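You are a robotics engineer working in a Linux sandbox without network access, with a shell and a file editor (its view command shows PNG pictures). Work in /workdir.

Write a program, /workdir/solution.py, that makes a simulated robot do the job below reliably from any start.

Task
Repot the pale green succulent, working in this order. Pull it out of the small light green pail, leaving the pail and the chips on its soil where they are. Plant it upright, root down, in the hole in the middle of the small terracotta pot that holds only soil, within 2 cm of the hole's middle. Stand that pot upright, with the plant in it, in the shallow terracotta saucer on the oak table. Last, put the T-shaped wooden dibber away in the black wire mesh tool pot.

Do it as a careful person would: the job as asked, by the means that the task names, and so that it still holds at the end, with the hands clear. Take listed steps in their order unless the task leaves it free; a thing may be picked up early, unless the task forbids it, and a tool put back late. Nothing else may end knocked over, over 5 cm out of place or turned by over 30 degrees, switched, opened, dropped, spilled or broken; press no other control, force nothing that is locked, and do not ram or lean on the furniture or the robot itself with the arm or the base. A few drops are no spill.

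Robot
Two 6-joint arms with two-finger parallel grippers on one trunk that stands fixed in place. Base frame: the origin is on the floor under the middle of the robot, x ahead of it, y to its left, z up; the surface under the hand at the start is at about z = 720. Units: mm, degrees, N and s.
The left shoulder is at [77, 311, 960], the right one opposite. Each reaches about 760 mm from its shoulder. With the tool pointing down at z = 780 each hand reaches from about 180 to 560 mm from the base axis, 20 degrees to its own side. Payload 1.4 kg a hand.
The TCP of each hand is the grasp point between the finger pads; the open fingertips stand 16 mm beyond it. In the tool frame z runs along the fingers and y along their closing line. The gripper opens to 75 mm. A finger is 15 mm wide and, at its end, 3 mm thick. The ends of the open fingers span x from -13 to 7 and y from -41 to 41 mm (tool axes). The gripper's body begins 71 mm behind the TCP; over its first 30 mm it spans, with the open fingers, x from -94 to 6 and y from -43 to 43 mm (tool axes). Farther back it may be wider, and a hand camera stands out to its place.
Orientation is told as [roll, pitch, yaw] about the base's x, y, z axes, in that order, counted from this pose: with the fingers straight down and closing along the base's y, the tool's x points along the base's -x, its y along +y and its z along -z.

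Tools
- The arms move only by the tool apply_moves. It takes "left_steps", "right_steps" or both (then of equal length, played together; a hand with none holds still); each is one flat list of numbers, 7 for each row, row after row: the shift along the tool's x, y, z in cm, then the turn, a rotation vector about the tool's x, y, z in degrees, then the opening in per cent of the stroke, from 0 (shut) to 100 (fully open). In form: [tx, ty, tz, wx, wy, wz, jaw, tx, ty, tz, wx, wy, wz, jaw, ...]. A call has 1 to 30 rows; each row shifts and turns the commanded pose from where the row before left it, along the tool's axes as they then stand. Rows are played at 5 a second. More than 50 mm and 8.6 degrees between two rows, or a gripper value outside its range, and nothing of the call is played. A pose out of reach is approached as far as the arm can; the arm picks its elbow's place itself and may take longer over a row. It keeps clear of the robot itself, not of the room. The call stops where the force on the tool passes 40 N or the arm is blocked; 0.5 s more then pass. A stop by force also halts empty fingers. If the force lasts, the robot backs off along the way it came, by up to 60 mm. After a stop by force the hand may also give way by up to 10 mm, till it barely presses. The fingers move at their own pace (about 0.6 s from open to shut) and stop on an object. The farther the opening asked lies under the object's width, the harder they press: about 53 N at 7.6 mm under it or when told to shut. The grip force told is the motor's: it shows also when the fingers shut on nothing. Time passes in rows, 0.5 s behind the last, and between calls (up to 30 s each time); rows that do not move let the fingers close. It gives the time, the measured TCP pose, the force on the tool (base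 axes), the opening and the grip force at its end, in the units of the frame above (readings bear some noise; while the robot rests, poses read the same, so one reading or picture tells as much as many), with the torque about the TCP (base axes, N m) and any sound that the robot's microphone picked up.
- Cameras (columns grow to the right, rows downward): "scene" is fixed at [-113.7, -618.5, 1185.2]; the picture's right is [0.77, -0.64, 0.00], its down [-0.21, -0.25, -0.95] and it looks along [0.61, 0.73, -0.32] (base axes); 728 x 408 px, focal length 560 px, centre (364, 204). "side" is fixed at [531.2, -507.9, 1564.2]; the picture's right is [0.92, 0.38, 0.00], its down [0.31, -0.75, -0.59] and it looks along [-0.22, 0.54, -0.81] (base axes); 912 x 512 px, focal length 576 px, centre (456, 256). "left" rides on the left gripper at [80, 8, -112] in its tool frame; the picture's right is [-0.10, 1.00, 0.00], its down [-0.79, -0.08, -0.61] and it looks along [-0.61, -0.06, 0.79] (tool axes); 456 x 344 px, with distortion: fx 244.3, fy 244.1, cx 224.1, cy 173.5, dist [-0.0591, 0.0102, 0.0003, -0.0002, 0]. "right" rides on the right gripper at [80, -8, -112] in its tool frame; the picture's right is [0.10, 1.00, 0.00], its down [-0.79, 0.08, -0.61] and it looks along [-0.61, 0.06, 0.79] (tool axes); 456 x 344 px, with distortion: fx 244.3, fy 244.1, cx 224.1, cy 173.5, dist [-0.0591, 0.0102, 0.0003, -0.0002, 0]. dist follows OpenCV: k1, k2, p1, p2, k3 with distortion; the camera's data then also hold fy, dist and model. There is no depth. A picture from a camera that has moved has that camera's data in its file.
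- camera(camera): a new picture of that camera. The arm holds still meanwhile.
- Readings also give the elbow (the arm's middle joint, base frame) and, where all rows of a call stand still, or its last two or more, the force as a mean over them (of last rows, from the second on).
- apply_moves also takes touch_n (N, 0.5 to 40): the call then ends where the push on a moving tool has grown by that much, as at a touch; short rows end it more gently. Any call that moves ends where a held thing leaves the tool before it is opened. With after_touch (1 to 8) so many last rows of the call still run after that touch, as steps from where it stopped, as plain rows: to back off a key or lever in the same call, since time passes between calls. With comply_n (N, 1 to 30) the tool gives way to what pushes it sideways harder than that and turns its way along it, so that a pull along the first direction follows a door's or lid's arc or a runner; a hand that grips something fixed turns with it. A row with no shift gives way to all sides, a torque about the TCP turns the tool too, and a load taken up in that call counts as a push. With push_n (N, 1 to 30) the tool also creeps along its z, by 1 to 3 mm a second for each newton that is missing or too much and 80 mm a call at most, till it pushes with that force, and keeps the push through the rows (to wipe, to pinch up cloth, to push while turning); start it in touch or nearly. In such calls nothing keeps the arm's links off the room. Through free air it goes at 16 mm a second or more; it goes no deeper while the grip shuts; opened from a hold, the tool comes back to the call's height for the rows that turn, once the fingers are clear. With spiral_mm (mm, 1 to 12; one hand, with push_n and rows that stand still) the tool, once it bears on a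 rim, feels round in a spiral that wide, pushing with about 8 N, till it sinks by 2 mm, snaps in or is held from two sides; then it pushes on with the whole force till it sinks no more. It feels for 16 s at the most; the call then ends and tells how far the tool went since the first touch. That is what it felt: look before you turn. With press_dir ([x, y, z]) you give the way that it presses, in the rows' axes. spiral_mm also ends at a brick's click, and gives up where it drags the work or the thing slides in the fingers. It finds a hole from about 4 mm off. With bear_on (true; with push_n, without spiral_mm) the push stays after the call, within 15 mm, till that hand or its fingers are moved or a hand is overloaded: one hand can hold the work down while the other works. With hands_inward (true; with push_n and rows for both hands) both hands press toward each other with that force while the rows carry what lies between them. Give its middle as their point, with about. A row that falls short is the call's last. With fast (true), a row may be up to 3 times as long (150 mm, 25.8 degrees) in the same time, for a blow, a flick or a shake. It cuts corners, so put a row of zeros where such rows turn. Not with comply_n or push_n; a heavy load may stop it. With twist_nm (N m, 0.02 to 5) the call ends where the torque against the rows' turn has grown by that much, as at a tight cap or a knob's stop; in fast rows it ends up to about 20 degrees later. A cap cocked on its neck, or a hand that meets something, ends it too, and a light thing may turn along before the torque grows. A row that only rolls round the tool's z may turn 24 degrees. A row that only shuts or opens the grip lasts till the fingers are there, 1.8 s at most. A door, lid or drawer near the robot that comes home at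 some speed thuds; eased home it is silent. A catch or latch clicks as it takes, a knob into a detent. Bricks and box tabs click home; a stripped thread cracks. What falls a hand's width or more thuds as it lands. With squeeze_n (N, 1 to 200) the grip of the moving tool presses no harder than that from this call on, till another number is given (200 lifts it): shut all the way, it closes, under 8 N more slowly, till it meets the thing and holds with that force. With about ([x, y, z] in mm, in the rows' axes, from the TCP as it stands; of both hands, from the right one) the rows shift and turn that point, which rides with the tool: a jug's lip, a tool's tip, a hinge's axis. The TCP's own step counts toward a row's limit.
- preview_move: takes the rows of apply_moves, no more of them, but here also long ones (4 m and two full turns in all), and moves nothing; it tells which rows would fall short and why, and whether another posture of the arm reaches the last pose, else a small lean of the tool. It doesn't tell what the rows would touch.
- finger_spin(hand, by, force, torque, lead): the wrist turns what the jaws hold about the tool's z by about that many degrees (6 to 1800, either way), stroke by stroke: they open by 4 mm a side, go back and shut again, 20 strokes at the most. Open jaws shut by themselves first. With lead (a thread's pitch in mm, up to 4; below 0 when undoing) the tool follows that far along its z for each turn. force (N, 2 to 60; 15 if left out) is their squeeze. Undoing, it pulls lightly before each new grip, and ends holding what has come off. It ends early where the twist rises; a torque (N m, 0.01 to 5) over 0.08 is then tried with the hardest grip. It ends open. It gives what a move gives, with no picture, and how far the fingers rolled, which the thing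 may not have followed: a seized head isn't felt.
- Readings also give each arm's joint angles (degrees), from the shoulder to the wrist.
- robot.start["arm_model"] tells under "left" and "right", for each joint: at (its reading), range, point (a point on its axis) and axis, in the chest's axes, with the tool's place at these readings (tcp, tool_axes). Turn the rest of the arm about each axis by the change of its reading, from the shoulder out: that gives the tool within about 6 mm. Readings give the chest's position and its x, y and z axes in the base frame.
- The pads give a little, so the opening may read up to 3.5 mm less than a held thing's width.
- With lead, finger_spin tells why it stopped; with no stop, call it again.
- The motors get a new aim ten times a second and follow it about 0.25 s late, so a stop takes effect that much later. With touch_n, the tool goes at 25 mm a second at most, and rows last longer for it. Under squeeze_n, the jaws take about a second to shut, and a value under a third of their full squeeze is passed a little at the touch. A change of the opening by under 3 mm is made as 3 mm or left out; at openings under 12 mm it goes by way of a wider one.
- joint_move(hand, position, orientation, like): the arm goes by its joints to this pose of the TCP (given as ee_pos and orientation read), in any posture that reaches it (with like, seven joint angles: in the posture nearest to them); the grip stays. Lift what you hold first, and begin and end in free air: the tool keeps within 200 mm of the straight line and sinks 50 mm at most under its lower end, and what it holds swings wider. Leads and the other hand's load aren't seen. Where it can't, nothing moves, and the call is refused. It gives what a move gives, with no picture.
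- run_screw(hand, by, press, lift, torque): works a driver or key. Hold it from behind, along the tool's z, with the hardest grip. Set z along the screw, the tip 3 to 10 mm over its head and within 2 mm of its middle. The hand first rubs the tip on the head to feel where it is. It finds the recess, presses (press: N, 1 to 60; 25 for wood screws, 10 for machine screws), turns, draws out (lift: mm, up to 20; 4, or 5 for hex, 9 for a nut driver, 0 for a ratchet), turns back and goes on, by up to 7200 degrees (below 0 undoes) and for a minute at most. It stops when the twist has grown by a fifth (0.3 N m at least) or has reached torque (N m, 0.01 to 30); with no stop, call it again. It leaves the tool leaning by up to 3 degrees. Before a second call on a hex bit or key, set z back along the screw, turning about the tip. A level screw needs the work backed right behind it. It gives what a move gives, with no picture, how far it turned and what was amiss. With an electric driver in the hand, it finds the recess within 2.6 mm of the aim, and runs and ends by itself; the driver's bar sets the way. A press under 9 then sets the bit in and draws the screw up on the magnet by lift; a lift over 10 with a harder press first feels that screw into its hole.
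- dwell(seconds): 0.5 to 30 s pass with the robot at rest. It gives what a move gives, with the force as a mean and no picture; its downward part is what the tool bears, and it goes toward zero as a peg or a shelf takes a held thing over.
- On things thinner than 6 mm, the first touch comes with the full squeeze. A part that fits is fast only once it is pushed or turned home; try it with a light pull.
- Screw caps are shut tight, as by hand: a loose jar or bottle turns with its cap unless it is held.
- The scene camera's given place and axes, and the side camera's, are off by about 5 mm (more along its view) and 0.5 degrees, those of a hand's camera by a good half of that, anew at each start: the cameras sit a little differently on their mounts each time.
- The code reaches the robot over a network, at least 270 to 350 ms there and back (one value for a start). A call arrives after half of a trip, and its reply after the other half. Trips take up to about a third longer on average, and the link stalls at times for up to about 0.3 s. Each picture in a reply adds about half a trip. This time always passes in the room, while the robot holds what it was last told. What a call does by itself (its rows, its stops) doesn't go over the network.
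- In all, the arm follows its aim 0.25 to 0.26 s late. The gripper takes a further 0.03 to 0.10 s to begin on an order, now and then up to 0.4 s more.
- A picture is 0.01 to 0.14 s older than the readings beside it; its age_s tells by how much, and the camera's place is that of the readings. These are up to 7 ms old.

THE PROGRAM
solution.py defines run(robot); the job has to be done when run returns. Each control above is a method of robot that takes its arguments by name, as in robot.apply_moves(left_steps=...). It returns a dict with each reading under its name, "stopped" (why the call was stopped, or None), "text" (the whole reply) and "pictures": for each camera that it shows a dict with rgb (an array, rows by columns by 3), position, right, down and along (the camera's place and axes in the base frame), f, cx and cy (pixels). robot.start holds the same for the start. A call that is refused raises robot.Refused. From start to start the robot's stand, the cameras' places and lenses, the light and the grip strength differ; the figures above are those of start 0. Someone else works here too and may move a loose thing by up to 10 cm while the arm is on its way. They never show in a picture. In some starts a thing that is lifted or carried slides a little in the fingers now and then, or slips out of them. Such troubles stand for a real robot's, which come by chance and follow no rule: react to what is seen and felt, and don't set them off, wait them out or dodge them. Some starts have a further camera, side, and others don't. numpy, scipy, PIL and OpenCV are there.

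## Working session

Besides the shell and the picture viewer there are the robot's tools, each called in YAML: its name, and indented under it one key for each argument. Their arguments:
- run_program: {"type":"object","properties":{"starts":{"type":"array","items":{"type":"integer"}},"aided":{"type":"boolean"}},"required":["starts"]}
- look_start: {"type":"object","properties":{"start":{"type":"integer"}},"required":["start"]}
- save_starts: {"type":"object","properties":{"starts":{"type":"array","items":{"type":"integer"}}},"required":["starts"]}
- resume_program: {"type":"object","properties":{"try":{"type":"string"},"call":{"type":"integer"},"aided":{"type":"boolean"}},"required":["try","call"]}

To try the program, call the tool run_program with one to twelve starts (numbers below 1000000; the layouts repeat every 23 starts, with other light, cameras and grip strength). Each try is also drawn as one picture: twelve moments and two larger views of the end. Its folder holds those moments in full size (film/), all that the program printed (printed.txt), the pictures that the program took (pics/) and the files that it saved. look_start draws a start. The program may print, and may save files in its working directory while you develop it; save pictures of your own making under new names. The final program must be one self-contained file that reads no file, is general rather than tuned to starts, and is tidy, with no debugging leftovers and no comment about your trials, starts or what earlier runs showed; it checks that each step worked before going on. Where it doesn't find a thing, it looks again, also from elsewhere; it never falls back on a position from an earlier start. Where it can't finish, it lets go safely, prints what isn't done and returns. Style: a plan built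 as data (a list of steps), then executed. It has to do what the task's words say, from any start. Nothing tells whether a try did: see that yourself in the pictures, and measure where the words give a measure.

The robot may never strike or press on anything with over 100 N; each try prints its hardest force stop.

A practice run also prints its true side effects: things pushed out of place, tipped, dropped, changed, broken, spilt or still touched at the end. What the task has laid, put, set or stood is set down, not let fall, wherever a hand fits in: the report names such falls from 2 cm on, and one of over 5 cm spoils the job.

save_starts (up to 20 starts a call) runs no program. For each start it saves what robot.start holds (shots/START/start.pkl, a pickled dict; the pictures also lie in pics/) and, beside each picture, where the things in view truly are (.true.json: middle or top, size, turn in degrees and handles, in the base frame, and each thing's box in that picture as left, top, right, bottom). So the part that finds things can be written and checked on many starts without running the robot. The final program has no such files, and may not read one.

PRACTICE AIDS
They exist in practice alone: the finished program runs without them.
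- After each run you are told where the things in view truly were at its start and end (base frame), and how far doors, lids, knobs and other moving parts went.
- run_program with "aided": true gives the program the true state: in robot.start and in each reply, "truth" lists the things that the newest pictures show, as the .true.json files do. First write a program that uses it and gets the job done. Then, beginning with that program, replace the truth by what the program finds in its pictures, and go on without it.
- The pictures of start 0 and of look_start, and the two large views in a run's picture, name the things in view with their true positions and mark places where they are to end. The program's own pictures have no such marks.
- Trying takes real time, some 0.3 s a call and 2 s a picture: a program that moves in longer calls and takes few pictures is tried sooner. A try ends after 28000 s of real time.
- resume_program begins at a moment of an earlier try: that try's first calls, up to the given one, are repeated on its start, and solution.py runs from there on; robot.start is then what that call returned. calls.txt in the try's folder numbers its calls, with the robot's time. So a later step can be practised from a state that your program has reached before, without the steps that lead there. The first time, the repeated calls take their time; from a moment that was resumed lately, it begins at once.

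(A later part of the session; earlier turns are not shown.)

run_program:
  starts: [0,1,2,3,4,5,8,10]
  aided: true

```text
start 0: the program ran to its end; ended at 84 s after 53 calls; force stops 0; side effects: none; picture: runs/004_start0/film.png
truly, at the start (base frame, mm): green pail middle [550.0, 200.0, 752.0], turned -90.0 degrees; pale green succulent middle [547.0, 200.0, 773.0], turned -90.0 degrees; planting hole in the small terracotta pot top [400.0, 0.0, 749.0], turned -90.0 degrees; small terracotta pot middle [400.0, 0.0, 753.0], turned -90.0 degrees; plant saucer middle [340.0, -160.0, 734.0], turned -90.0 degrees; wooden dibber middle [480.0, -127.0, 726.0], turned -90.0 degrees; wire mesh tool pot middle [570.0, -200.0, 769.0], turned -90.0 degrees; white planted pot middle [527.0, 108.0, 784.0], turned -90.0 degrees; round terracotta planter middle [623.0, 17.0, 795.0], turned -90.0 degrees
truly, at the end (base frame, mm): green pail middle [550.0, 200.0, 752.0], turned -90.0 degrees; pale green succulent middle [547.0, 200.0, 773.0], turned -90.0 degrees; planting hole in the small terracotta pot top [332.0, -17.0, 749.0], turned -90.0 degrees; small terracotta pot middle [332.0, -17.0, 753.0], turned -90.0 degrees; plant saucer middle [340.0, -160.0, 734.0], turned -90.0 degrees; wooden dibber middle [480.0, -127.0, 726.0], turned -90.0 degrees; wire mesh tool pot middle [570.0, -200.0, 769.0], turned -90.0 degrees; white planted pot middle [527.0, 108.0, 784.0], turned -90.0 degrees; bark chip middle [523.0, 199.0, 771.0], turned -101.0 degrees; round terracotta planter middle [623.0, 17.0, 795.0], turned -90.0 degrees; coir tuft middle [565.0, 224.0, 771.0], turned 173.0 degrees; red-edged succulent middle [636.0, 203.0, 809.0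], turned -90.0 degrees; dry leaf middle [639.0, -110.0, 722.0], turned -54.0 degrees; leaf brush middle [495.0, -360.0, 725.0], turned -87.0 degrees; frilled terracotta pot middle [641.0, 202.0, 767.0], turned -90.0 degrees; bark chip middle [678.0, 176.0, 799.0], turned 155.0 degrees
] err [0.3 1.1 1.1] [-0.2 -0.7  0.3] F [-1.7, 0.3, 0.3] w 74.9 0.1 None []
pot1 right t 24.5 cmd [380. -20. 900.] err [ 1. -1.  3.] [-0.  -0.1 -0.5] F [-4.1, -3.9, -1.2] w 74.9 0.0 None []
pot2 right t 26.9 cmd [385. -15. 835.] err [2.4 0.3 6.5] [ 0.3 -0.5 -0.4] F [-0.4, -0.2, 0.8] w 74.9 0.0 None []
sau1 right t 30.0 cmd [ 360. -150.  900.] err [ 0.1  3.2 -4.1] [-0.4  0.1  0. ] F [3.8, 2.6, 0.8] w 74.9 0.0 None []
sau2 right t 32.5 cmd [ 350. -155.  830.] err [0.8 3.8 3.8] [-0.1 -0.5 -0.1] F [0.0, 0.4, 1.3] w 74.9 0.0 None []
dib1 right t 35.3 cmd [ 460. -150.  900.] err [-0.3  0.7  2.9] [-0.  -0.4  0.2] F [-6.4, -1.4, -1.4] w 74.9 0.1 None []
dib2 right t 40.0 cmd [ 460. -160.  870.] err [-0.9  1.4 -4. ] [-0.3  0.8  0.3] F [3.5, 1.1, -0.6] w 74.9 0.0 None []
mesh1 right t 44.1 cmd [ 530. -200.  920.] err [-0.3  0.9  3.5] [-0.4 -0.5 -0.2] F [-1.8, 0.1, 0.6] w 74.9 0.0 None []
mesh2 right t 46.9 cmd [ 550. -200.  900.] err [-0.5  1.5 -6.9] [-0.2  1.2 -0.2] F [4.3, 2.1, -0.9] w 74.9 0.0 None []
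park right t 50.6 cmd [ 280. -330. 1000.] err [-0.5  1.8 -2.6] [ 0.3  0.5 -0.1] F [-3.2, -0.1, -3.0] w 74.9 0.1 None []
l1 left t 53.1 cmd [ 330.  330. 1000.] err [ 0.1  0.3 -0.2] [-0.   0.4 -0.1] F [1.7, 0.8, 0.2] w 0.0 40.7 None []
l2 left t 56.4 cmd [ 340.  150. 1000.] err [0.3 0.6 0.4] [-0.3 -0.1  0.4] F [-4.2, 2.8, -2.5] w 0.0 40.4 None []
l3 left t 59.2 cmd [ 340.    0. 1000.] err [0.7 0.7 1.4] [-0.5 -0.3  0.5] F [-3.0, 3.9, -1.6] w 0.0 40.9 None []
pail1 left t 62.9 cmd [490. 210. 930.] err [-1.8 -1.7  1.8] [ 0.  -0.4 -0.4] F [-5.1, 1.4, -0.4] w 74.9 0.1 None []
pail2 left t 65.3 cmd [530. 205. 860.] err [-3.9 -1.5  1.8] [ 0.1 -0.1 -0.4] F [-6.3, 0.6, -0.3] w 74.9 0.1 None []
pail3 left t 67.4 cmd [540. 205. 832.] err [-4.2 -1.9  2.1] [ 0.1 -0.  -0.4] F [-6.2, 0.3, 0.9] w 59.7 0.1 None []
pail4 left t 70.7 cmd [540. 205. 900.] err [-2.6  2.1 -8.4] [0.2 1.3 0.6] F [-5.1, 1.8, -4.0] w 74.9 0.2 None []
via left t 73.4 cmd [460. 190. 930.] err [-0.3  0.1 -3.2] [ 0.2  0.9 -0.2] F [8.4, -0.2, 1.7] w 74.9 0.1 None []
lpot1 left t 76.1 cmd [370.  30. 930.] err [-1.   0.9  2.8] [-0.3 -0.  -0.1] F [-3.4, 2.9, -1.7] w 74.9 0.1 None []
lpot2 left t 78.8 cmd [395.   5. 840.] err [-0.2  2.5  3.4] [0.  0.4 0.2] F [-3.0, 2.7, 0.4] w 37.6 0.1 None []
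lpot3 left t 80.7 cmd [395.   5. 815.] err [ 3.2 -1.   7.5] [-0.5 -0.2  0.2] F [-0.1, 0.4, 1.5] w 37.6 0.0 None []
lpot4 left t 83.5 cmd [375.  -5. 900.] err [-0.5  1.   2.8] [-0.2 -0.5 -0.1] F [-0.3, 0.4, 0.7] w 74.9 0.0 None []

start 1: the program ran to its end; ended at 83 s after 53 calls; force stops 0; side effects: none; picture: runs/004_start1/film.png
truly, at the start (base frame, mm): green pail middle [500.0, 150.0, 752.0], turned -90.0 degrees; pale green succulent middle [497.0, 149.0, 773.0], turned -90.0 degrees; planting hole in the small terracotta pot top [350.0, -50.0, 749.0], turned -90.0 degrees; small terracotta pot middle [350.0, -50.0, 753.0], turned -90.0 degrees; plant saucer middle [290.0, -210.0, 734.0], turned -90.0 degrees; wooden dibber middle [430.0, -177.0, 726.0], turned -90.0 degrees; wire mesh tool pot middle [520.0, -250.0, 769.0], turned -90.0 degrees; white planted pot middle [477.0, 58.0, 784.0], turned -90.0 degrees; round terracotta planter middle [573.0, -33.0, 795.0], turned -90.0 degrees; dry leaf middle [589.0, -160.0, 722.0], turned -54.0 degrees; coir tuft middle [515.0, 174.0, 771.0], turned 173.0 degrees; leaf brush middle [445.0, -410.0, 725.0], turned -87.0 degrees; pebble middle [551.0, 180.0, 801.0], turned -119.0 degrees; pebble middle [584.0, 199.0, 800.0], turned -168.0 degrees
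truly, at the end (base frame, mm): green pail middle [500.0, 150.0, 752.0], turned -90.0 degrees; pale green succulent middle [497.0, 149.0, 773.0], turned -90.0 degrees; planting hole in the small terracotta pot top [350.0, -50.0, 749.0], turned -90.0 degrees; small terracotta pot middle [350.0, -50.0, 753.0], turned -90.0 degrees; plant saucer middle [290.0, -210.0, 734.0], turned -90.0 degrees; wooden dibber middle [430.0, -177.0, 726.0], turned -90.0 degrees; wire mesh tool pot middle [520.0, -250.0, 769.0], turned -90.0 degrees; white planted pot middle [477.0, 58.0, 784.0], turned -90.0 degrees; bark chip middle [473.0, 149.0, 771.0], turned -101.0 degrees; round terracotta planter middle [573.0, -33.0, 795.0], turned -90.0 degrees; coir tuft middle [515.0, 174.0, 771.0], turned 173.0 degrees; pebble middle [551.0, 180.0, 801.0], turned -119.0 degrees; red-edged succulent middle [586.0, 153.0, 809.0], turned -90.0 degrees; leaf brush middle [445.0, -410.0, 725.0], turned -87.0 degrees; dry leaf middle [589.0, -160.0, 722.0], turned -54.0 degrees; frilled terracotta pot middle [591.0, 152.0, 767.0], turned -90.0 degrees
0.3  1.8] [-0.3 -0.2  0.8] F [-4.9, -1.9, -1.0] w 75.0 0.0 None []
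pot1 right t 24.0 cmd [330. -70. 900.] err [ 0.4 -0.7 -2.6] [-0.8  0.4 -0.2] F [2.8, 1.6, -0.5] w 75.0 0.0 None []
pot2 right t 26.5 cmd [335. -65. 835.] err [ 0.7 -0.5  5.2] [-0.  -0.6 -0.2] F [0.5, 0.1, 1.6] w 75.0 0.1 None []
sau1 right t 29.5 cmd [ 310. -200.  900.] err [1.8 2.  0.5] [-0.3  0.1 -0. ] F [1.9, 0.8, -1.1] w 75.0 0.0 None []
sau2 right t 32.0 cmd [ 300. -205.  830.] err [4.  0.6 3.9] [ 0.  -0.6  0.2] F [-1.0, 1.3, 1.7] w 75.0 0.1 None []
dib1 right t 34.9 cmd [ 410. -200.  900.] err [-1.7 -0.9  1.9] [-0.3 -0.2  0.2] F [-5.8, -0.9, -1.3] w 75.0 0.1 None []
dib2 right t 39.6 cmd [ 410. -210.  870.] err [-1.2  1.  -3. ] [-0.3  0.8  0.6] F [3.8, 0.6, -0.6] w 75.0 0.1 None []
mesh1 right t 44.0 cmd [ 480. -250.  920.] err [-2.9 -0.7  1.6] [-0.3 -0.  -0.2] F [-2.3, 0.1, -0.2] w 75.0 0.1 None []
mesh2 right t 46.9 cmd [ 500. -250.  900.] err [-0.7  0.3 -2.9] [ 0.1  0.7 -0.1] F [3.4, 0.3, -1.1] w 75.0 0.0 None []
park right t 50.2 cmd [ 280. -330. 1000.] err [-0.9  2.9 -4.4] [ 0.2  0.6 -0. ] F [-2.2, 0.2, -2.2] w 75.0 0.1 None []
l1 left t 52.5 cmd [ 330.  330. 1000.] err [-0.3  0.2  0.1] [-0.3  0.4 -0.2] F [3.4, 0.5, 1.4] w 0.0 34.8 None []
l2 left t 55.8 cmd [ 340.  150. 1000.] err [-1.6  0.7  0.8] [-0.2 -0.4  0.2] F [-3.0, 1.8, -2.1] w 0.0 35.1 None []
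l3 left t 58.7 cmd [ 340.    0. 1000.] err [-0.7  0.8  3.8] [-0.4 -0.3  0.3] F [-3.6, 4.0, -3.4] w 0.0 34.7 None []
pail1 left t 61.9 cmd [440. 160. 930.] err [0.4 1.5 5.1] [-0.1 -0.8 -0.1] F [-0.2, 0.0, 0.9] w 75.0 0.1 None []
pail2 left t 64.4 cmd [480. 155. 860.] err [ 1.6 -0.5  1.3] [ 0.1 -0.4 -0.3] F [-6.1, 1.6, -0.1] w 75.0 0.0 None []
pail3 left t 66.5 cmd [490. 155. 832.] err [-0.7 -0.8  1.6] [ 0.2 -0.1 -0.4] F [-4.0, 0.2, 0.4] w 60.0 0.1 None []
pail4 left t 69.7 cmd [490. 155. 900.] err [-0.3  0.5 -6.2] [-0.1  0.6  0.3] F [6.4, -3.0, 0.4] w 75.0 0.0 None []
via left t 72.5 cmd [410. 140. 930.] err [ 2.2  1.1 -2. ] [ 0.1  0.5 -0. ] F [5.1, -2.4, 0.9] w 75.0 0.1 None []
lpot1 left t 75.1 cmd [320. -20. 930.] err [-1.4 -0.5  3.3] [-0.3 -0.4  0.3] F [-3.6, 3.6, -1.0] w 75.0 0.0 None []
lpot2 left t 77.7 cmd [345. -45. 840.] err [-4.2 -0.7  3.6] [ 0.1 -0.1 -0.2] F [-3.0, 3.8, -0.5] w 38.1 0.0 None []
lpot3 left t 79.8 cmd [345. -45. 815.] err [-0.5 -4.   8.1] [-0.6 -0.6 -0.2] F [0.2, 0.1, 1.5] w 38.1 0.0 None []
lpot4 left t 82.6 cmd [325. -55. 900.] err [ 0.4 -0.4  3.7] [-0.6 -0.6 -0.4] F [-0.2, 1.8, 0.2] w 75.0 0.1 None []

start 2: the program ran to its end; ended at 83 s after 53 calls; force stops 0; side effects: none; picture: runs/004_start2/film.png
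truly, at the start (base frame, mm): green pail middle [500.0, 200.0, 752.0], turned -90.0 degrees; pale green succulent middle [497.0, 199.0, 773.0], turned -90.0 degrees; planting hole in the small terracotta pot top [350.0, 0.0, 749.0], turned -90.0 degrees; small terracotta pot middle [350.0, 0.0, 753.0], turned -90.0 degrees; plant saucer middle [290.0, -160.0, 734.0], turned -90.0 degrees; wooden dibber middle [430.0, -127.0, 726.0], turned -90.0 degrees; wire mesh tool pot middle [520.0, -200.0, 769.0], turned -90.0 degrees; white planted pot middle [477.0, 108.0, 784.0], turned -90.0 degrees; round terracotta planter middle [574.0, 17.0, 795.0], turned -90.0 degrees; coir tuft middle [515.0, 224.0, 771.0], turned 173.0 degrees; lime succulent middle [639.0, 617.0, 893.0], turned -90.0 degrees; dry leaf middle [589.0, -110.0, 722.0], turned -54.0 degrees; leaf brush middle [445.0, -360.0, 725.0], turned -87.0 degrees; black glazed pot middle [640.0, 620.0, 866.0], turned -90.0 degrees; pebble middle [584.0, 249.0, 800.0], turned -168.0 degrees
truly, at the end (base frame, mm): green pail middle [500.0, 200.0, 752.0], turned -90.0 degrees; pale green succulent middle [497.0, 199.0, 773.0], turned -90.0 degrees; planting hole in the small terracotta pot top [350.0, 0.0, 749.0], turned -90.0 degrees; small terracotta pot middle [350.0, 0.0, 753.0], turned -90.0 degrees; plant saucer middle [290.0, -160.0, 734.0], turned -90.0 degrees; wooden dibber middle [430.0, -127.0, 726.0], turned -90.0 degrees; wire mesh tool pot middle [520.0, -200.0, 769.0], turned -90.0 degrees; white planted pot middle [477.0, 108.0, 784.0], turned -90.0 degrees; bark chip middle [473.0, 199.0, 771.0], turned -101.0 degrees; round terracotta planter middle [574.0, 17.0, 795.0], turned -90.0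 degrees; coir tuft middle [515.0, 224.0, 771.0], turned 173.0 degrees; leaf brush middle [445.0, -360.0, 725.0], turned -87.0 degrees; dry leaf middle [589.0, -110.0, 722.0], turned -54.0 degrees; red-edged succulent middle [586.0, 203.0, 809.0], turned -90.0 degrees; bare-root green succulent middle [496.0, -399.0, 727.0], turned -85.0 degrees; frilled terracotta pot middle [591.0, 202.0, 767.0], turned -90.0 degrees
4 2.3] [-0.1 -0.6  0.6] F [-1.7, -1.2, 0.3] w 74.9 0.1 None []
pot1 right t 24.4 cmd [330. -20. 900.] err [ 1.3 -0.6  2.5] [-0.1 -0.5 -0.4] F [0.8, 1.6, 1.0] w 74.9 0.1 None []
pot2 right t 26.9 cmd [335. -15. 835.] err [1.1 0.3 5.7] [ 0.2 -0.8 -0.4] F [1.3, -0.3, 1.6] w 74.9 0.1 None []
sau1 right t 29.9 cmd [ 310. -150.  900.] err [ 0.8  1.4 -2.3] [-0.3  0.2 -0.1] F [2.8, 2.1, 0.3] w 74.9 0.0 None []
sau2 right t 32.2 cmd [ 300. -155.  830.] err [1.5 1.4 4.2] [ 0.  -0.4 -0.2] F [-0.2, 1.0, 1.1] w 74.9 0.1 None []
dib1 right t 35.0 cmd [ 410. -150.  900.] err [-1.   0.9  1.3] [-0.2 -0.4  0.3] F [-5.2, -1.6, -1.1] w 74.9 0.0 None []
dib2 right t 39.6 cmd [ 410. -160.  870.] err [-1.1  0.8 -3. ] [-0.2  0.6  0.6] F [3.9, 1.9, 0.1] w 74.9 0.0 None []
mesh1 right t 43.8 cmd [ 480. -200.  920.] err [-3.2  0.3  2.5] [-0.2  0.3 -0.1] F [-4.7, 0.2, -2.0] w 74.9 0.2 None []
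mesh2 right t 46.6 cmd [ 500. -200.  900.] err [-0.8  2.1 -3.7] [-0.2  0.8 -0.1] F [2.2, 1.8, -0.3] w 74.9 0.1 None []
park right t 50.1 cmd [ 280. -330. 1000.] err [-1.4  2.1 -2.8] [ 0.3  0.9 -0.1] F [2.1, 0.3, -0.6] w 74.9 0.0 None []
l1 left t 52.6 cmd [ 330.  330. 1000.] err [-0.3 -0.9 -0.9] [-0.1  0.2 -0.2] F [-1.2, 0.7, -1.0] w 0.0 40.7 None []
l2 left t 55.8 cmd [ 340.  150. 1000.] err [-1.5  1.2 -0.3] [-0.2  0.   0.2] F [-3.0, 2.6, -2.2] w 0.0 41.0 None []
l3 left t 58.6 cmd [ 340.    0. 1000.] err [-1.2  0.3  2.3] [-0.3  0.   0.2] F [-4.3, 5.4, -3.3] w 0.0 40.6 None []
pail1 left t 62.2 cmd [440. 210. 930.] err [-1.3 -0.9  5.6] [ 0.1 -0.4  0.1] F [-1.1, 0.2, 0.2] w 74.9 0.1 None []
pail2 left t 64.7 cmd [480. 205. 860.] err [-3.5 -0.5  4. ] [ 0.2 -0.1 -0. ] F [-5.6, 0.9, 0.2] w 74.9 0.0 None []
pail3 left t 66.7 cmd [490. 205. 832.] err [-4.6 -1.5  2.2] [ 0.2  0.1 -0.2] F [-5.3, -0.6, 0.4] w 59.8 0.0 None []
pail4 left t 70.0 cmd [490. 205. 900.] err [-1.6  1.7 -6.4] [-0.1  0.9  0.8] F [2.9, -1.0, -0.7] w 74.9 0.0 None []
via left t 72.7 cmd [410. 190. 930.] err [ 1.   1.3 -1.9] [ 0.3  0.4 -0.2] F [6.2, -1.6, 0.9] w 74.9 0.1 None []
lpot1 left t 75.3 cmd [320.  30. 930.] err [-2.1  0.3  1.6] [-0.4  0.  -0.3] F [-4.0, 3.7, -1.8] w 74.9 0.1 None []
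lpot2 left t 77.9 cmd [345.   5. 840.] err [-1.7 -0.8  4. ] [-0.3  0.1 -0.3] F [-0.7, 0.7, 1.2] w 37.8 0.1 None []
lpot3 left t 79.9 cmd [345.   5. 815.] err [ 0.2 -2.8  4.8] [-0.6 -0.1 -0.3] F [0.4, -1.3, 2.4] w 37.8 0.1 None []
lpot4 left t 82.7 cmd [325.  -5. 900.] err [-0.5  1.8  2.9] [-0.  -0.3 -0.4] F [-2.3, 2.9, -0.5] w 74.9 0.0 None []

start 3: the program ran to its end; ended at 83 s after 53 calls; force stops 0; side effects: none; picture: runs/004_start3/film.png
truly, at the start (base frame, mm): green pail middle [550.0, 200.0, 752.0], turned -90.0 degrees; pale green succulent middle [547.0, 200.0, 773.0], turned -90.0 degrees; planting hole in the small terracotta pot top [400.0, 0.0, 749.0], turned -90.0 degrees; small terracotta pot middle [400.0, 0.0, 753.0], turned -90.0 degrees; plant saucer middle [340.0, -160.0, 734.0], turned -90.0 degrees; wooden dibber middle [480.0, -127.0, 726.0], turned -90.0 degrees; wire mesh tool pot middle [570.0, -200.0, 769.0], turned -90.0 degrees; white planted pot middle [527.0, 108.0, 784.0], turned -90.0 degrees
truly, at the end (base frame, mm): green pail middle [550.0, 200.0, 752.0], turned -90.0 degrees; pale green succulent middle [547.0, 200.0, 773.0], turned -90.0 degrees; planting hole in the small terracotta pot top [451.0, 5.0, 749.0], turned -89.0 degrees; small terracotta pot middle [451.0, 5.0, 753.0], turned -89.0 degrees; plant saucer middle [340.0, -160.0, 734.0], turned -90.0 degrees; wooden dibber middle [480.0, -127.0, 726.0], turned -90.0 degrees; wire mesh tool pot middle [570.0, -200.0, 769.0], turned -90.0 degrees; white planted pot middle [527.0, 108.0, 784.0], turned -90.0 degrees; round terracotta planter middle [623.0, 17.0, 795.0], turned -90.0 degrees; bark chip middle [523.0, 199.0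, 771.0], turned -101.0 degrees; coir tuft middle [565.0, 224.0, 771.0], turned 173.0 degrees; dry leaf middle [639.0, -110.0, 722.0], turned -54.0 degrees; red-edged succulent middle [636.0, 203.0, 809.0], turned -90.0 degrees; leaf brush middle [495.0, -360.0, 725.0], turned -87.0 degrees; frilled terracotta pot middle [641.0, 202.0, 767.0], turned -90.0 degrees; bark chip middle [678.0, 176.0, 799.0], turned 155.0 degrees
 [ 0.2 -0.8  2.6] [-0.2 -0.4  0.4] F [-1.9, 0.5, -0.2] w 75.1 0.0 None []
pot1 right t 24.4 cmd [380. -20. 900.] err [ 1.8 -1.2  4.2] [-0.2 -0.3 -0.4] F [-4.9, -5.0, -0.8] w 75.1 0.2 None []
pot2 right t 26.8 cmd [385. -15. 835.] err [ 1.4 -0.3  5.1] [ 0.2 -0.8 -0.3] F [-1.1, -1.3, 0.9] w 75.1 0.0 None []
sau1 right t 29.8 cmd [ 360. -150.  900.] err [ 1.9  0.9 -2.9] [-0.4  0.1 -0.1] F [2.9, 2.4, 0.3] w 75.1 0.2 None []
sau2 right t 32.2 cmd [ 350. -155.  830.] err [3.7 2.7 7. ] [-0.  -0.4 -0.1] F [0.6, 0.8, 1.2] w 75.1 0.1 None []
dib1 right t 35.0 cmd [ 460. -150.  900.] err [0.8 2.  2.4] [-0.1 -0.7  0.1] F [-2.8, -0.9, -0.8] w 75.1 0.0 None []
dib2 right t 39.6 cmd [ 460. -160.  870.] err [-0.8  1.6 -3.5] [-0.2  0.7  0.5] F [6.3, 2.1, 0.0] w 75.1 0.1 None []
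mesh1 right t 43.8 cmd [ 530. -200.  920.] err [0.1 0.3 2.9] [-0.2 -0.3 -0.2] F [-5.2, -0.7, -1.5] w 75.1 0.0 None []
mesh2 right t 46.6 cmd [ 550. -200.  900.] err [-0.6  2.1 -4.1] [-0.2  0.9  0.1] F [4.0, 1.9, -0.5] w 75.1 0.0 None []
park right t 50.2 cmd [ 280. -330. 1000.] err [ 0.3  3.9 -3.8] [ 0.3  0.6 -0.1] F [-3.5, 0.2, -2.6] w 75.1 0.1 None []
l1 left t 52.6 cmd [ 330.  330. 1000.] err [ 2.4 -0.9 -1.9] [-0.5  0.  -0.3] F [2.2, 0.6, 1.7] w 0.0 46.3 None []
l2 left t 55.8 cmd [ 340.  150. 1000.] err [0.  2.  1.4] [-0.2 -0.1 -0. ] F [-4.5, 2.2, -3.0] w 0.0 46.0 None []
l3 left t 58.6 cmd [ 340.    0. 1000.] err [-1.2  1.3  1.5] [-0.2 -0.2  0.4] F [-3.9, 4.8, -3.0] w 0.0 46.2 None []
pail1 left t 62.2 cmd [490. 210. 930.] err [-2.4  2.1  4.9] [ 0.3 -0.1  0.1] F [-5.7, 0.8, -0.7] w 74.8 0.0 None []
pail2 left t 64.6 cmd [530. 205. 860.] err [-3.9  0.5  4.3] [ 0.3 -0.2 -0.2] F [-6.3, 0.6, 0.0] w 74.8 0.0 None []
pail3 left t 66.6 cmd [540. 205. 832.] err [-3.1  0.7  0.2] [ 0.3  0.1 -0.3] F [-3.9, 0.8, -0.7] w 60.0 0.1 None []
pail4 left t 69.8 cmd [540. 205. 900.] err [-2.2  1.3 -9.8] [-0.   1.1  0.6] F [3.8, -1.6, -0.4] w 74.8 0.0 None []
via left t 72.4 cmd [460. 190. 930.] err [ 2.3  1.9 -2.8] [ 0.3  0.3 -0.2] F [10.9, -1.5, 1.6] w 74.8 0.1 None []
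lpot1 left t 75.0 cmd [370.  30. 930.] err [0.5 3.3 3.2] [-0.5 -0.1 -0.3] F [-3.2, 3.8, -2.3] w 74.8 0.0 None []
lpot2 left t 77.7 cmd [395.   5. 840.] err [-0.5  2.5  1.9] [-0.2  0.3  0. ] F [-2.7, 3.1, -0.5] w 38.0 0.2 None []
lpot3 left t 79.7 cmd [395.   5. 815.] err [2.6 0.  5.4] [-0.7 -0.4  0. ] F [0.0, 1.4, 1.1] w 38.0 0.1 None []
lpot4 left t 82.5 cmd [375.  -5. 900.] err [1.4 1.8 1.8] [ 0.1 -0.5 -0.3] F [-3.7, 2.8, 0.2] w 74.8 0.0 None []

start 4: the program ran to its end; ended at 81 s after 53 calls; force stops 0; side effects: none; picture: runs/004_start4/film.png
truly, at the start (base frame, mm): green pail middle [500.0, 150.0, 752.0], turned -90.0 degrees; pale green succulent middle [497.0, 149.0, 773.0], turned -90.0 degrees; planting hole in the small terracotta pot top [350.0, -50.0, 749.0], turned -90.0 degrees; small terracotta pot middle [350.0, -50.0, 753.0], turned -90.0 degrees; plant saucer middle [290.0, -210.0, 734.0], turned -90.0 degrees; wooden dibber middle [430.0, -177.0, 726.0], turned -90.0 degrees; wire mesh tool pot middle [520.0, -250.0, 769.0], turned -90.0 degrees; white planted pot middle [477.0, 58.0, 784.0], turned -90.0 degrees; round terracotta planter middle [573.0, -33.0, 795.0], turned -90.0 degrees; lime succulent middle [639.0, 567.0, 893.0], turned -90.0 degrees; black glazed pot middle [640.0, 570.0, 866.0], turned -90.0 degrees; dry leaf middle [589.0, -160.0, 722.0], turned -54.0 degrees; leaf brush middle [445.0, -410.0, 725.0], turned -87.0 degrees
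truly, at the end (base frame, mm): green pail middle [500.0, 150.0, 752.0], turned -90.0 degrees; pale green succulent middle [497.0, 149.0, 773.0], turned -90.0 degrees; planting hole in the small terracotta pot top [350.0, -50.0, 749.0], turned -90.0 degrees; small terracotta pot middle [350.0, -50.0, 753.0], turned -90.0 degrees; plant saucer middle [290.0, -210.0, 734.0], turned -90.0 degrees; wooden dibber middle [430.0, -177.0, 726.0], turned -90.0 degrees; wire mesh tool pot middle [520.0, -250.0, 769.0], turned -90.0 degrees; white planted pot middle [477.0, 58.0, 784.0], turned -90.0 degrees; bark chip middle [473.0, 149.0, 771.0], turned -101.0 degrees; round terracotta planter middle [573.0, -33.0, 795.0], turned -90.0 degrees; bark chip middle [526.0, 136.0, 771.0], turned -121.0 degrees; red-edged succulent middle [586.0, 153.0, 809.0], turned -90.0 degrees; dry leaf middle [589.0, -160.0, 722.0], turned -54.0 degrees; leaf brush middle [445.0, -410.0, 725.0], turned -87.0 degrees; frilled terracotta pot middle [591.0, 152.0, 767.0], turned -90.0 degrees; bark chip middle [628.0, 126.0, 799.0], turned 155.0 degrees
.7 1.  1.7] [-0.2 -0.6  0.6] F [-0.3, -0.1, 0.5] w 75.0 0.1 None []
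pot1 right t 23.8 cmd [330. -70. 900.] err [ 1.6 -1.8 -2.4] [-0.5  0.3 -0.5] F [4.2, 2.6, 1.3] w 75.0 0.1 None []
pot2 right t 26.2 cmd [335. -65. 835.] err [3.1 0.8 2.6] [ 0.2 -0.5 -0.5] F [-0.7, -1.1, 0.0] w 75.0 0.2 None []
sau1 right t 29.1 cmd [ 310. -200.  900.] err [ 0.9  1.5 -1.2] [-0.1 -0.4 -0.2] F [2.5, 2.0, 0.1] w 75.0 0.0 None []
sau2 right t 31.5 cmd [ 300. -205.  830.] err [0.3 0.  3.4] [-0.1 -0.4  0.1] F [-0.5, 1.2, 1.3] w 75.0 0.1 None []
dib1 right t 34.3 cmd [ 410. -200.  900.] err [-0.7  1.  -0.3] [-0.4 -0.   0.4] F [-5.0, -0.1, 0.3] w 75.0 0.0 None []
dib2 right t 38.8 cmd [ 410. -210.  870.] err [-1.2  1.5 -1.5] [-0.3  0.7  0.6] F [3.3, 1.1, 0.1] w 75.0 0.1 None []
mesh1 right t 43.0 cmd [ 480. -250.  920.] err [-2.7 -0.1  0.7] [-0.5  0.2 -0.2] F [-4.0, 0.2, -0.4] w 75.0 0.0 None []
mesh2 right t 45.7 cmd [ 500. -250.  900.] err [ 0.7  2.1 -2.6] [0.  0.5 0.1] F [3.8, 0.7, -0.1] w 75.0 0.1 None []
park right t 49.0 cmd [ 280. -330. 1000.] err [-0.3  3.1 -0.9] [ 0.3  0.5 -0. ] F [0.8, 1.0, -2.5] w 75.0 0.1 None []
l1 left t 51.3 cmd [ 330.  330. 1000.] err [-1.4  0.2 -1.5] [-0.3  0.5 -0.2] F [3.3, 0.4, 2.6] w 0.0 39.8 None []
l2 left t 54.4 cmd [ 340.  150. 1000.] err [-2.  -1.1 -1. ] [-0.1 -0.   0.4] F [-4.2, 3.1, -2.4] w 0.0 40.3 None []
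l3 left t 57.2 cmd [ 340.    0. 1000.] err [ 0.1 -0.2  3. ] [-0.4 -0.1  0.3] F [-4.0, 3.6, -3.4] w 0.0 39.9 None []
pail1 left t 60.4 cmd [440. 160. 930.] err [-2.7  2.3  5.2] [ 0.2 -0.2 -0. ] F [-3.1, 0.5, 0.4] w 75.0 0.0 None []
pail2 left t 62.7 cmd [480. 155. 860.] err [-2.6  0.7  3.6] [ 0.2 -0.2 -0.2] F [-5.5, 2.6, 0.0] w 75.0 0.0 None []
pail3 left t 64.7 cmd [490. 155. 832.] err [-3.4 -0.3  2.1] [ 0.4  0.3 -0.3] F [-3.3, 1.0, -0.7] w 60.0 0.1 None []
pail4 left t 67.9 cmd [490. 155. 900.] err [-0.6  0.7 -6.1] [-0.   0.7  0.7] F [4.5, -0.9, -0.1] w 75.0 0.0 None []
via left t 70.6 cmd [410. 140. 930.] err [-1.8  1.  -4.2] [ 0.3  0.6 -0.3] F [5.5, -1.9, 2.4] w 75.0 0.1 None []
lpot1 left t 73.2 cmd [320. -20. 930.] err [-0.2  0.1  2.5] [-0.3 -0.3  0.5] F [-1.4, 0.5, 0.6] w 75.0 0.1 None []
lpot2 left t 75.8 cmd [345. -45. 840.] err [-3.1  0.7  2.7] [-0.  -0.1 -0. ] F [-2.7, 2.1, -0.2] w 38.0 0.0 None []
lpot3 left t 77.8 cmd [345. -45. 815.] err [-1.5 -1.3  5.4] [-0.4 -0.5 -0. ] F [-1.3, 2.5, 1.2] w 38.0 0.0 None []
lpot4 left t 80.5 cmd [325. -55. 900.] err [-0.8  0.4  3.8] [-0.4 -0.2 -0.4] F [-4.6, 5.6, -1.6] w 75.0 0.2 None []

start 5: the program ran to its end; ended at 79 s after 53 calls; force stops 0; side effects: none; picture: runs/004_start5/film.png
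truly, at the start (base frame, mm): green pail middle [500.0, 200.0, 752.0], turned -90.0 degrees; pale green succulent middle [497.0, 200.0, 773.0], turned -90.0 degrees; planting hole in the small terracotta pot top [350.0, 0.0, 749.0], turned -90.0 degrees; small terracotta pot middle [350.0, 0.0, 753.0], turned -90.0 degrees; plant saucer middle [290.0, -160.0, 734.0], turned -90.0 degrees; wooden dibber middle [430.0, -127.0, 726.0], turned -90.0 degrees; wire mesh tool pot middle [520.0, -200.0, 769.0], turned -90.0 degrees; white planted pot middle [477.0, 108.0, 784.0], turned -90.0 degrees; round terracotta planter middle [573.0, 17.0, 795.0], turned -90.0 degrees; lime succulent middle [639.0, 618.0, 893.0], turned -90.0 degrees; coir tuft middle [515.0, 224.0, 771.0], turned 173.0 degrees; black glazed pot middle [640.0, 620.0, 866.0], turned -90.0 degrees; dry leaf middle [589.0, -110.0, 722.0], turned -54.0 degrees; leaf brush middle [445.0, -360.0, 725.0], turned -87.0 degrees
truly, at the end (base frame, mm): green pail middle [500.0, 200.0, 752.0], turned -90.0 degrees; pale green succulent middle [497.0, 200.0, 773.0], turned -90.0 degrees; planting hole in the small terracotta pot top [350.0, 0.0, 749.0], turned -90.0 degrees; small terracotta pot middle [350.0, 0.0, 753.0], turned -90.0 degrees; plant saucer middle [290.0, -160.0, 734.0], turned -90.0 degrees; wooden dibber middle [430.0, -127.0, 726.0], turned -90.0 degrees; wire mesh tool pot middle [520.0, -200.0, 769.0], turned -90.0 degrees; white planted pot middle [477.0, 108.0, 784.0], turned -90.0 degrees; bark chip middle [473.0, 199.0, 771.0], turned -101.0 degrees; round terracotta planter middle [573.0, 17.0, 795.0], turned -90.0 degrees; bark chip middle [526.0, 186.0, 771.0], turned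 -121.0 degrees; coir tuft middle [515.0, 224.0, 771.0], turned 173.0 degrees; leaf brush middle [445.0, -360.0, 725.0], turned -87.0 degrees; dry leaf middle [589.0, -110.0, 722.0], turned -54.0 degrees; red-edged succulent middle [586.0, 203.0, 809.0], turned -90.0 degrees; bare-root green succulent middle [497.0, -399.0, 727.0], turned -85.0 degrees
 [0.9 0.6 2.7] [-0.1 -0.9  0.5] F [-0.5, -0.2, -0.5] w 74.7 0.0 None []
pot1 right t 23.4 cmd [330. -20. 900.] err [ 1.7 -0.2  3.6] [ 0.2 -0.5 -0.5] F [-0.6, -2.0, 1.5] w 74.7 0.1 None []
pot2 right t 25.6 cmd [335. -15. 835.] err [2.9 1.9 5.6] [ 0.5 -0.8 -0.4] F [0.7, -0.3, 1.9] w 74.7 0.1 None []
sau1 right t 28.5 cmd [ 310. -150.  900.] err [ 0.3  1.6 -3. ] [-0.2  0.1  0. ] F [2.3, 2.2, -0.5] w 74.7 0.0 None []
sau2 right t 30.7 cmd [ 300. -155.  830.] err [0.9 1.8 3.8] [ 0.2 -0.5 -0.1] F [-0.6, 0.0, 1.8] w 74.7 0.0 None []
dib1 right t 33.3 cmd [ 410. -150.  900.] err [-2.8  0.3  2.4] [ 0.  -0.5  0.6] F [-3.0, -2.3, -0.1] w 74.7 0.1 None []
dib2 right t 37.8 cmd [ 410. -160.  870.] err [-0.7  1.3 -2.5] [-0.4  0.7  0.6] F [3.8, 1.4, 0.2] w 74.7 0.1 None []
mesh1 right t 41.8 cmd [ 480. -200.  920.] err [-2.8  0.3  1.5] [-0.3  0.1 -0.4] F [-3.5, -0.7, -0.9] w 74.7 0.1 None []
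mesh2 right t 44.5 cmd [ 500. -200.  900.] err [-1.6  1.2 -3.7] [-0.2  0.8 -0. ] F [3.9, 1.2, 0.0] w 74.7 0.0 None []
park right t 47.7 cmd [ 280. -330. 1000.] err [-0.9  3.  -2. ] [0.2 0.8 0.2] F [0.4, 0.5, -2.6] w 74.7 0.0 None []
l1 left t 50.2 cmd [ 330.  330. 1000.] err [-1.3  0.8  0. ] [-0.2  0.2  0. ] F [2.4, 0.6, 1.3] w 0.0 44.3 None []
l2 left t 53.2 cmd [ 340.  150. 1000.] err [-1.1  1.5 -1.7] [-0.3 -0.2  0.4] F [-2.3, 1.6, -1.6] w 0.0 44.6 None []
l3 left t 55.9 cmd [ 340.    0. 1000.] err [-0.5  0.4  2.8] [-0.4 -0.3  0.4] F [-3.9, 4.9, -3.3] w 0.0 44.5 None []
pail1 left t 59.3 cmd [440. 210. 930.] err [-0.6 -0.8  4.1] [ 0.1 -0.6 -0.1] F [0.8, -0.7, 0.6] w 74.7 0.0 None []
pail2 left t 61.5 cmd [480. 205. 860.] err [-2.1 -0.3  3.1] [ 0.1 -0.2 -0. ] F [-5.2, 0.1, 0.2] w 74.7 0.1 None []
pail3 left t 63.4 cmd [490. 205. 832.] err [-2.  -0.2  2. ] [ 0.3  0.3 -0. ] F [-3.1, 0.0, -0.2] w 59.8 0.1 None []
pail4 left t 66.4 cmd [490. 205. 900.] err [-0.4  1.7 -7.4] [-0.1  1.1  0.7] F [0.3, -0.4, -1.7] w 74.7 0.0 None []
via left t 69.0 cmd [410. 190. 930.] err [ 0.7  1.2 -2.3] [ 0.3  0.4 -0.2] F [8.1, -1.9, 1.1] w 74.7 0.1 None []
lpot1 left t 71.6 cmd [320.  30. 930.] err [0.2 1.5 0.5] [-0.3  0.1 -0.1] F [-3.1, 3.3, -1.9] w 74.7 0.1 None []
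lpot2 left t 74.0 cmd [345.   5. 840.] err [ 1.8 -0.9  5.8] [-0.6 -0.3 -0.1] F [1.3, -1.9, 2.0] w 37.8 0.0 None []
lpot3 left t 75.9 cmd [345.   5. 815.] err [ 1.7 -1.8  4.9] [-0.5 -0.2 -0.2] F [0.2, 0.4, 1.5] w 37.8 0.2 None []
lpot4 left t 78.5 cmd [325.  -5. 900.] err [2.1 1.  2.4] [-0.3 -0.4 -0.2] F [-1.9, 2.6, -0.2] w 74.7 0.0 None []

start 8: the program ran to its end; ended at 86 s after 53 calls; force stops 0; side effects: none; picture: runs/004_start8/film.png
truly, at the start (base frame, mm): green pail middle [500.0, 200.0, 752.0], turned -90.0 degrees; pale green succulent middle [497.0, 200.0, 773.0], turned -90.0 degrees; planting hole in the small terracotta pot top [350.0, 0.0, 749.0], turned -90.0 degrees; small terracotta pot middle [350.0, 0.0, 753.0], turned -90.0 degrees; plant saucer middle [290.0, -160.0, 734.0], turned -90.0 degrees; wooden dibber middle [430.0, -127.0, 726.0], turned -90.0 degrees; wire mesh tool pot middle [520.0, -200.0, 769.0], turned -90.0 degrees; white planted pot middle [477.0, 108.0, 784.0], turned -90.0 degrees; round terracotta planter middle [573.0, 17.0, 795.0], turned -90.0 degrees; lime succulent middle [639.0, 618.0, 893.0], turned -90.0 degrees; dry leaf middle [589.0, -110.0, 722.0], turned -54.0 degrees; leaf brush middle [445.0, -360.0, 725.0], turned -87.0 degrees; black glazed pot middle [640.0, 620.0, 866.0], turned -90.0 degrees
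truly, at the end (base frame, mm): green pail middle [500.0, 200.0, 752.0], turned -90.0 degrees; pale green succulent middle [497.0, 200.0, 773.0], turned -90.0 degrees; planting hole in the small terracotta pot top [350.0, 0.0, 749.0], turned -90.0 degrees; small terracotta pot middle [350.0, 0.0, 753.0], turned -90.0 degrees; plant saucer middle [290.0, -160.0, 734.0], turned -90.0 degrees; wooden dibber middle [430.0, -127.0, 726.0], turned -90.0 degrees; wire mesh tool pot middle [520.0, -200.0, 769.0], turned -90.0 degrees; white planted pot middle [477.0, 108.0, 784.0], turned -90.0 degrees; round terracotta planter middle [573.0, 17.0, 795.0], turned -90.0 degrees; bark chip middle [473.0, 199.0, 771.0], turned -101.0 degrees; leaf brush middle [445.0, -360.0, 725.0], turned -87.0 degrees; dry leaf middle [589.0, -110.0, 722.0], turned -54.0 degrees; red-edged succulent middle [586.0, 203.0, 809.0], turned -90.0 degrees; bare-root green succulent middle [497.0, -399.0, 727.0], turned -85.0 degrees; frilled terracotta pot middle [591.0, 202.0, 767.0], turned -90.0 degrees; leaf cutting middle [479.0, -500.0, 723.0], turned -73.0 degrees
.2 -0.1  1.8] [-0.3 -0.5  0.5] F [-2.5, 0.2, -0.5] w 74.5 0.1 None []
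pot1 right t 25.3 cmd [330. -20. 900.] err [ 0.6 -1.6  3.6] [ 0.  -0.1 -0.3] F [-1.5, -2.1, -0.4] w 74.5 0.1 None []
pot2 right t 27.8 cmd [335. -15. 835.] err [1.6 0.7 5.8] [ 0.4 -0.5 -0.3] F [-0.7, -0.2, 2.2] w 74.5 0.1 None []
sau1 right t 30.9 cmd [ 310. -150.  900.] err [ 1.1  3.1 -2.8] [-0.3 -0.2  0.2] F [3.1, 2.4, 0.4] w 74.5 0.1 None []
sau2 right t 33.5 cmd [ 300. -155.  830.] err [1.6 2.8 2.9] [ 0.1 -0.8  0.1] F [-0.4, 0.3, 1.5] w 74.5 0.2 None []
dib1 right t 36.3 cmd [ 410. -150.  900.] err [-0.5  0.6  2.3] [-0.  -0.4  0.4] F [-4.2, -1.2, -0.4] w 74.5 0.0 None []
dib2 right t 40.9 cmd [ 410. -160.  870.] err [-1.4  1.3 -2.8] [-0.4  0.8  0.8] F [3.8, 1.9, -0.1] w 74.5 0.1 None []
mesh1 right t 45.2 cmd [ 480. -200.  920.] err [-2.1  0.8  2.9] [-0.2 -0.3 -0.3] F [-5.9, 0.1, -1.5] w 74.5 0.1 None []
mesh2 right t 48.2 cmd [ 500. -200.  900.] err [-0.1  1.9 -3.4] [-0.2  0.8  0. ] F [4.2, 1.4, -0.8] w 74.5 0.1 None []
park right t 51.6 cmd [ 280. -330. 1000.] err [-0.6  2.2 -0.9] [0.3 0.5 0.2] F [-4.6, 0.1, -3.3] w 74.5 0.0 None []
l1 left t 54.2 cmd [ 330.  330. 1000.] err [-0.3  0.4 -0.1] [-0.3  0.3 -0.4] F [2.4, 1.1, 0.7] w 0.0 38.3 None []
l2 left t 57.5 cmd [ 340.  150. 1000.] err [-0.7  0.8  1.1] [-0.1 -0.3  0.3] F [-1.4, 1.9, -1.7] w 0.0 39.8 None []
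l3 left t 60.4 cmd [ 340.    0. 1000.] err [-0.6  0.6  3.2] [-0.3 -0.4  0.5] F [-1.8, 1.5, -0.4] w 0.0 39.6 None []
pail1 left t 64.2 cmd [440. 210. 930.] err [-0.5 -0.6  5.3] [ 0.1 -0.5  0.1] F [0.6, 0.2, 2.0] w 75.1 0.1 None []
pail2 left t 66.8 cmd [480. 205. 860.] err [-3.8 -0.1  3.3] [ 0.3  0.  -0.2] F [-3.8, 0.0, -0.1] w 75.1 0.0 None []
pail3 left t 68.8 cmd [490. 205. 832.] err [-2.7 -0.2  3.2] [ 0.1  0.1 -0.2] F [-5.3, 0.6, 0.5] w 59.8 0.1 None []
pail4 left t 72.1 cmd [490. 205. 900.] err [-1.6  0.5 -7.7] [0.1 0.9 0.5] F [1.2, 0.0, -1.6] w 75.1 0.1 None []
via left t 74.8 cmd [410. 190. 930.] err [ 2.   2.1 -2.4] [ 0.3  0.2 -0.3] F [0.9, 0.3, -1.3] w 75.1 0.1 None []
lpot1 left t 77.5 cmd [320.  30. 930.] err [-0.1  1.7  2.4] [-0.2 -0.2 -0.1] F [-1.6, 4.2, -1.0] w 75.1 0.1 None []
lpot2 left t 80.1 cmd [345.   5. 840.] err [-0.3  0.7  5.2] [-0.1 -0.1 -0.1] F [-1.7, 2.5, 0.3] w 38.1 0.1 None []
lpot3 left t 82.1 cmd [345.   5. 815.] err [ 1.3 -1.1  6.3] [-0.3 -0.3 -0.1] F [0.1, -0.6, 0.3] w 38.1 0.0 None []
lpot4 left t 85.0 cmd [325.  -5. 900.] err [0.5 1.5 2.8] [-0.3 -0.5 -0.3] F [-3.2, 4.0, -1.3] w 75.1 0.1 None []

start 10: the program ran to its end; ended at 81 s after 53 calls; force stops 0; side effects: none; picture: runs/004_start10/film.png
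truly, at the start (base frame, mm): green pail middle [500.0, 150.0, 752.0], turned -90.0 degrees; pale green succulent middle [497.0, 149.0, 773.0], turned -90.0 degrees; planting hole in the small terracotta pot top [350.0, -50.0, 749.0], turned -90.0 degrees; small terracotta pot middle [350.0, -50.0, 753.0], turned -90.0 degrees; plant saucer middle [290.0, -210.0, 734.0], turned -90.0 degrees; wooden dibber middle [430.0, -177.0, 726.0], turned -90.0 degrees; wire mesh tool pot middle [520.0, -250.0, 769.0], turned -90.0 degrees; lime succulent middle [639.0, 567.0, 893.0], turned -90.0 degrees; black glazed pot middle [640.0, 570.0, 866.0], turned -90.0 degrees; leaf brush middle [445.0, -410.0, 725.0], turned -87.0 degrees; white planted pot middle [477.0, 58.0, 784.0], turned -90.0 degrees; round terracotta planter middle [573.0, -33.0, 795.0], turned -90.0 degrees; pebble middle [551.0, 180.0, 801.0], turned -119.0 degrees; dry leaf middle [589.0, -160.0, 722.0], turned -54.0 degrees; pebble middle [584.0, 199.0, 800.0], turned -168.0 degrees
truly, at the end (base frame, mm): green pail middle [500.0, 150.0, 752.0], turned -90.0 degrees; pale green succulent middle [497.0, 149.0, 773.0], turned -90.0 degrees; planting hole in the small terracotta pot top [350.0, -50.0, 749.0], turned -90.0 degrees; small terracotta pot middle [350.0, -50.0, 753.0], turned -90.0 degrees; plant saucer middle [290.0, -210.0, 734.0], turned -90.0 degrees; wooden dibber middle [430.0, -177.0, 726.0], turned -90.0 degrees; wire mesh tool pot middle [520.0, -250.0, 769.0], turned -90.0 degrees; white planted pot middle [477.0, 58.0, 784.0], turned -90.0 degrees; round terracotta planter middle [573.0, -33.0, 795.0], turned -90.0 degrees; bark chip middle [473.0, 149.0, 771.0], turned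 -101.0 degrees; bark chip middle [513.0, 122.0, 771.0], turned -125.0 degrees; bark chip middle [526.0, 136.0, 771.0], turned -121.0 degrees; leaf brush middle [445.0, -410.0, 725.0], turned -87.0 degrees; dry leaf middle [589.0, -160.0, 722.0], turned -54.0 degrees; pebble middle [551.0, 180.0, 801.0], turned -119.0 degrees; red-edged succulent middle [586.0, 153.0, 809.0], turned -90.0 degrees
 err [-1.   0.4  2.7] [-0.  -0.7  0.7] F [-3.5, -0.8, -0.3] w 75.0 0.1 None []
pot1 right t 23.9 cmd [330. -70. 900.] err [ 1.9 -0.3 -5. ] [-0.5  0.3 -0.4] F [-0.2, -1.8, -0.8] w 75.0 0.1 None []
pot2 right t 26.2 cmd [335. -65. 835.] err [3.  1.7 2. ] [ 0.4 -0.6 -0.4] F [1.1, 0.3, 1.0] w 75.0 0.1 None []
sau1 right t 29.2 cmd [ 310. -200.  900.] err [ 0.2  2.1 -4.8] [-0.2  0.2  0.2] F [1.0, 0.7, -1.2] w 75.0 0.1 None []
sau2 right t 31.6 cmd [ 300. -205.  830.] err [0.7 2.  4.2] [ 0.1 -0.5  0.2] F [-0.7, -0.2, 1.6] w 75.0 0.1 None []
dib1 right t 34.3 cmd [ 410. -200.  900.] err [-4.2 -1.6  1.8] [-0.  -0.2  0.3] F [-5.3, -0.3, -0.6] w 75.0 0.0 None []
dib2 right t 38.9 cmd [ 410. -210.  870.] err [-0.5  2.1 -3.3] [-0.1  0.5  0.7] F [4.3, 0.5, -0.2] w 75.0 0.0 None []
mesh1 right t 43.0 cmd [ 480. -250.  920.] err [-2.6  1.   2.2] [-0.2  0.1 -0.2] F [-4.0, 0.2, -1.8] w 75.0 0.0 None []
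mesh2 right t 45.8 cmd [ 500. -250.  900.] err [ 0.7  1.8 -2.4] [0.2 0.5 0. ] F [3.9, 2.0, 0.1] w 75.0 0.1 None []
park right t 49.0 cmd [ 280. -330. 1000.] err [-3.6  1.5 -3.2] [0.5 0.6 0.2] F [-2.5, 1.1, -3.3] w 75.0 0.0 None []
l1 left t 51.3 cmd [ 330.  330. 1000.] err [ 2.   0.5 -0.1] [-0.4  0.4 -0.2] F [3.0, 0.8, 2.4] w 0.0 44.1 None []
l2 left t 54.5 cmd [ 340.  150. 1000.] err [-2.9 -0.5 -1.7] [-0.1 -0.2  0.3] F [-3.1, 2.7, -2.4] w 0.0 44.9 None []
l3 left t 57.2 cmd [ 340.    0. 1000.] err [-1.1  0.9  1.5] [-0.3 -0.3  0.5] F [-4.6, 4.9, -3.3] w 0.0 44.4 None []
pail1 left t 60.5 cmd [440. 160. 930.] err [0.4 2.4 7.2] [-0.1 -0.8  0.4] F [-1.1, -0.4, 1.8] w 74.4 0.0 None []
pail2 left t 62.9 cmd [480. 155. 860.] err [-2.6  0.8  4.2] [ 0.3  0.1 -0.2] F [-5.7, 3.0, -0.1] w 74.4 0.1 None []
pail3 left t 64.8 cmd [490. 155. 832.] err [-1.7  0.   3.1] [ 0.2 -0.2 -0.2] F [-4.1, 1.2, -0.5] w 60.3 0.0 None []
pail4 left t 68.0 cmd [490. 155. 900.] err [-1.1  1.8 -8.5] [0.2 0.8 0.2] F [3.1, -1.3, -0.8] w 75.0 0.0 None []
via left t 70.7 cmd [410. 140. 930.] err [ 1.5 -0.8 -4. ] [ 0.2  0.3 -0.1] F [-0.7, 1.3, -0.3] w 75.0 0.2 None []
lpot1 left t 73.3 cmd [320. -20. 930.] err [-0.8  2.4  1.4] [-0.2 -0.3  0.2] F [-0.9, 2.1, -0.2] w 75.0 0.0 None []
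lpot2 left t 75.9 cmd [345. -45. 840.] err [0.  0.6 2.9] [-0.3 -0.5 -0. ] F [-1.0, 1.1, 0.5] w 38.1 0.0 None []
lpot3 left t 77.9 cmd [345. -45. 815.] err [1.2 0.1 5. ] [-0.3 -0.5 -0. ] F [0.6, 0.1, 1.3] w 38.1 0.1 None []
lpot4 left t 80.7 cmd [325. -55. 900.] err [0.5 1.9 4.4] [-0.3 -0.5 -0.4] F [-5.4, 5.7, -1.3] w 75.0 0.0 None []
```

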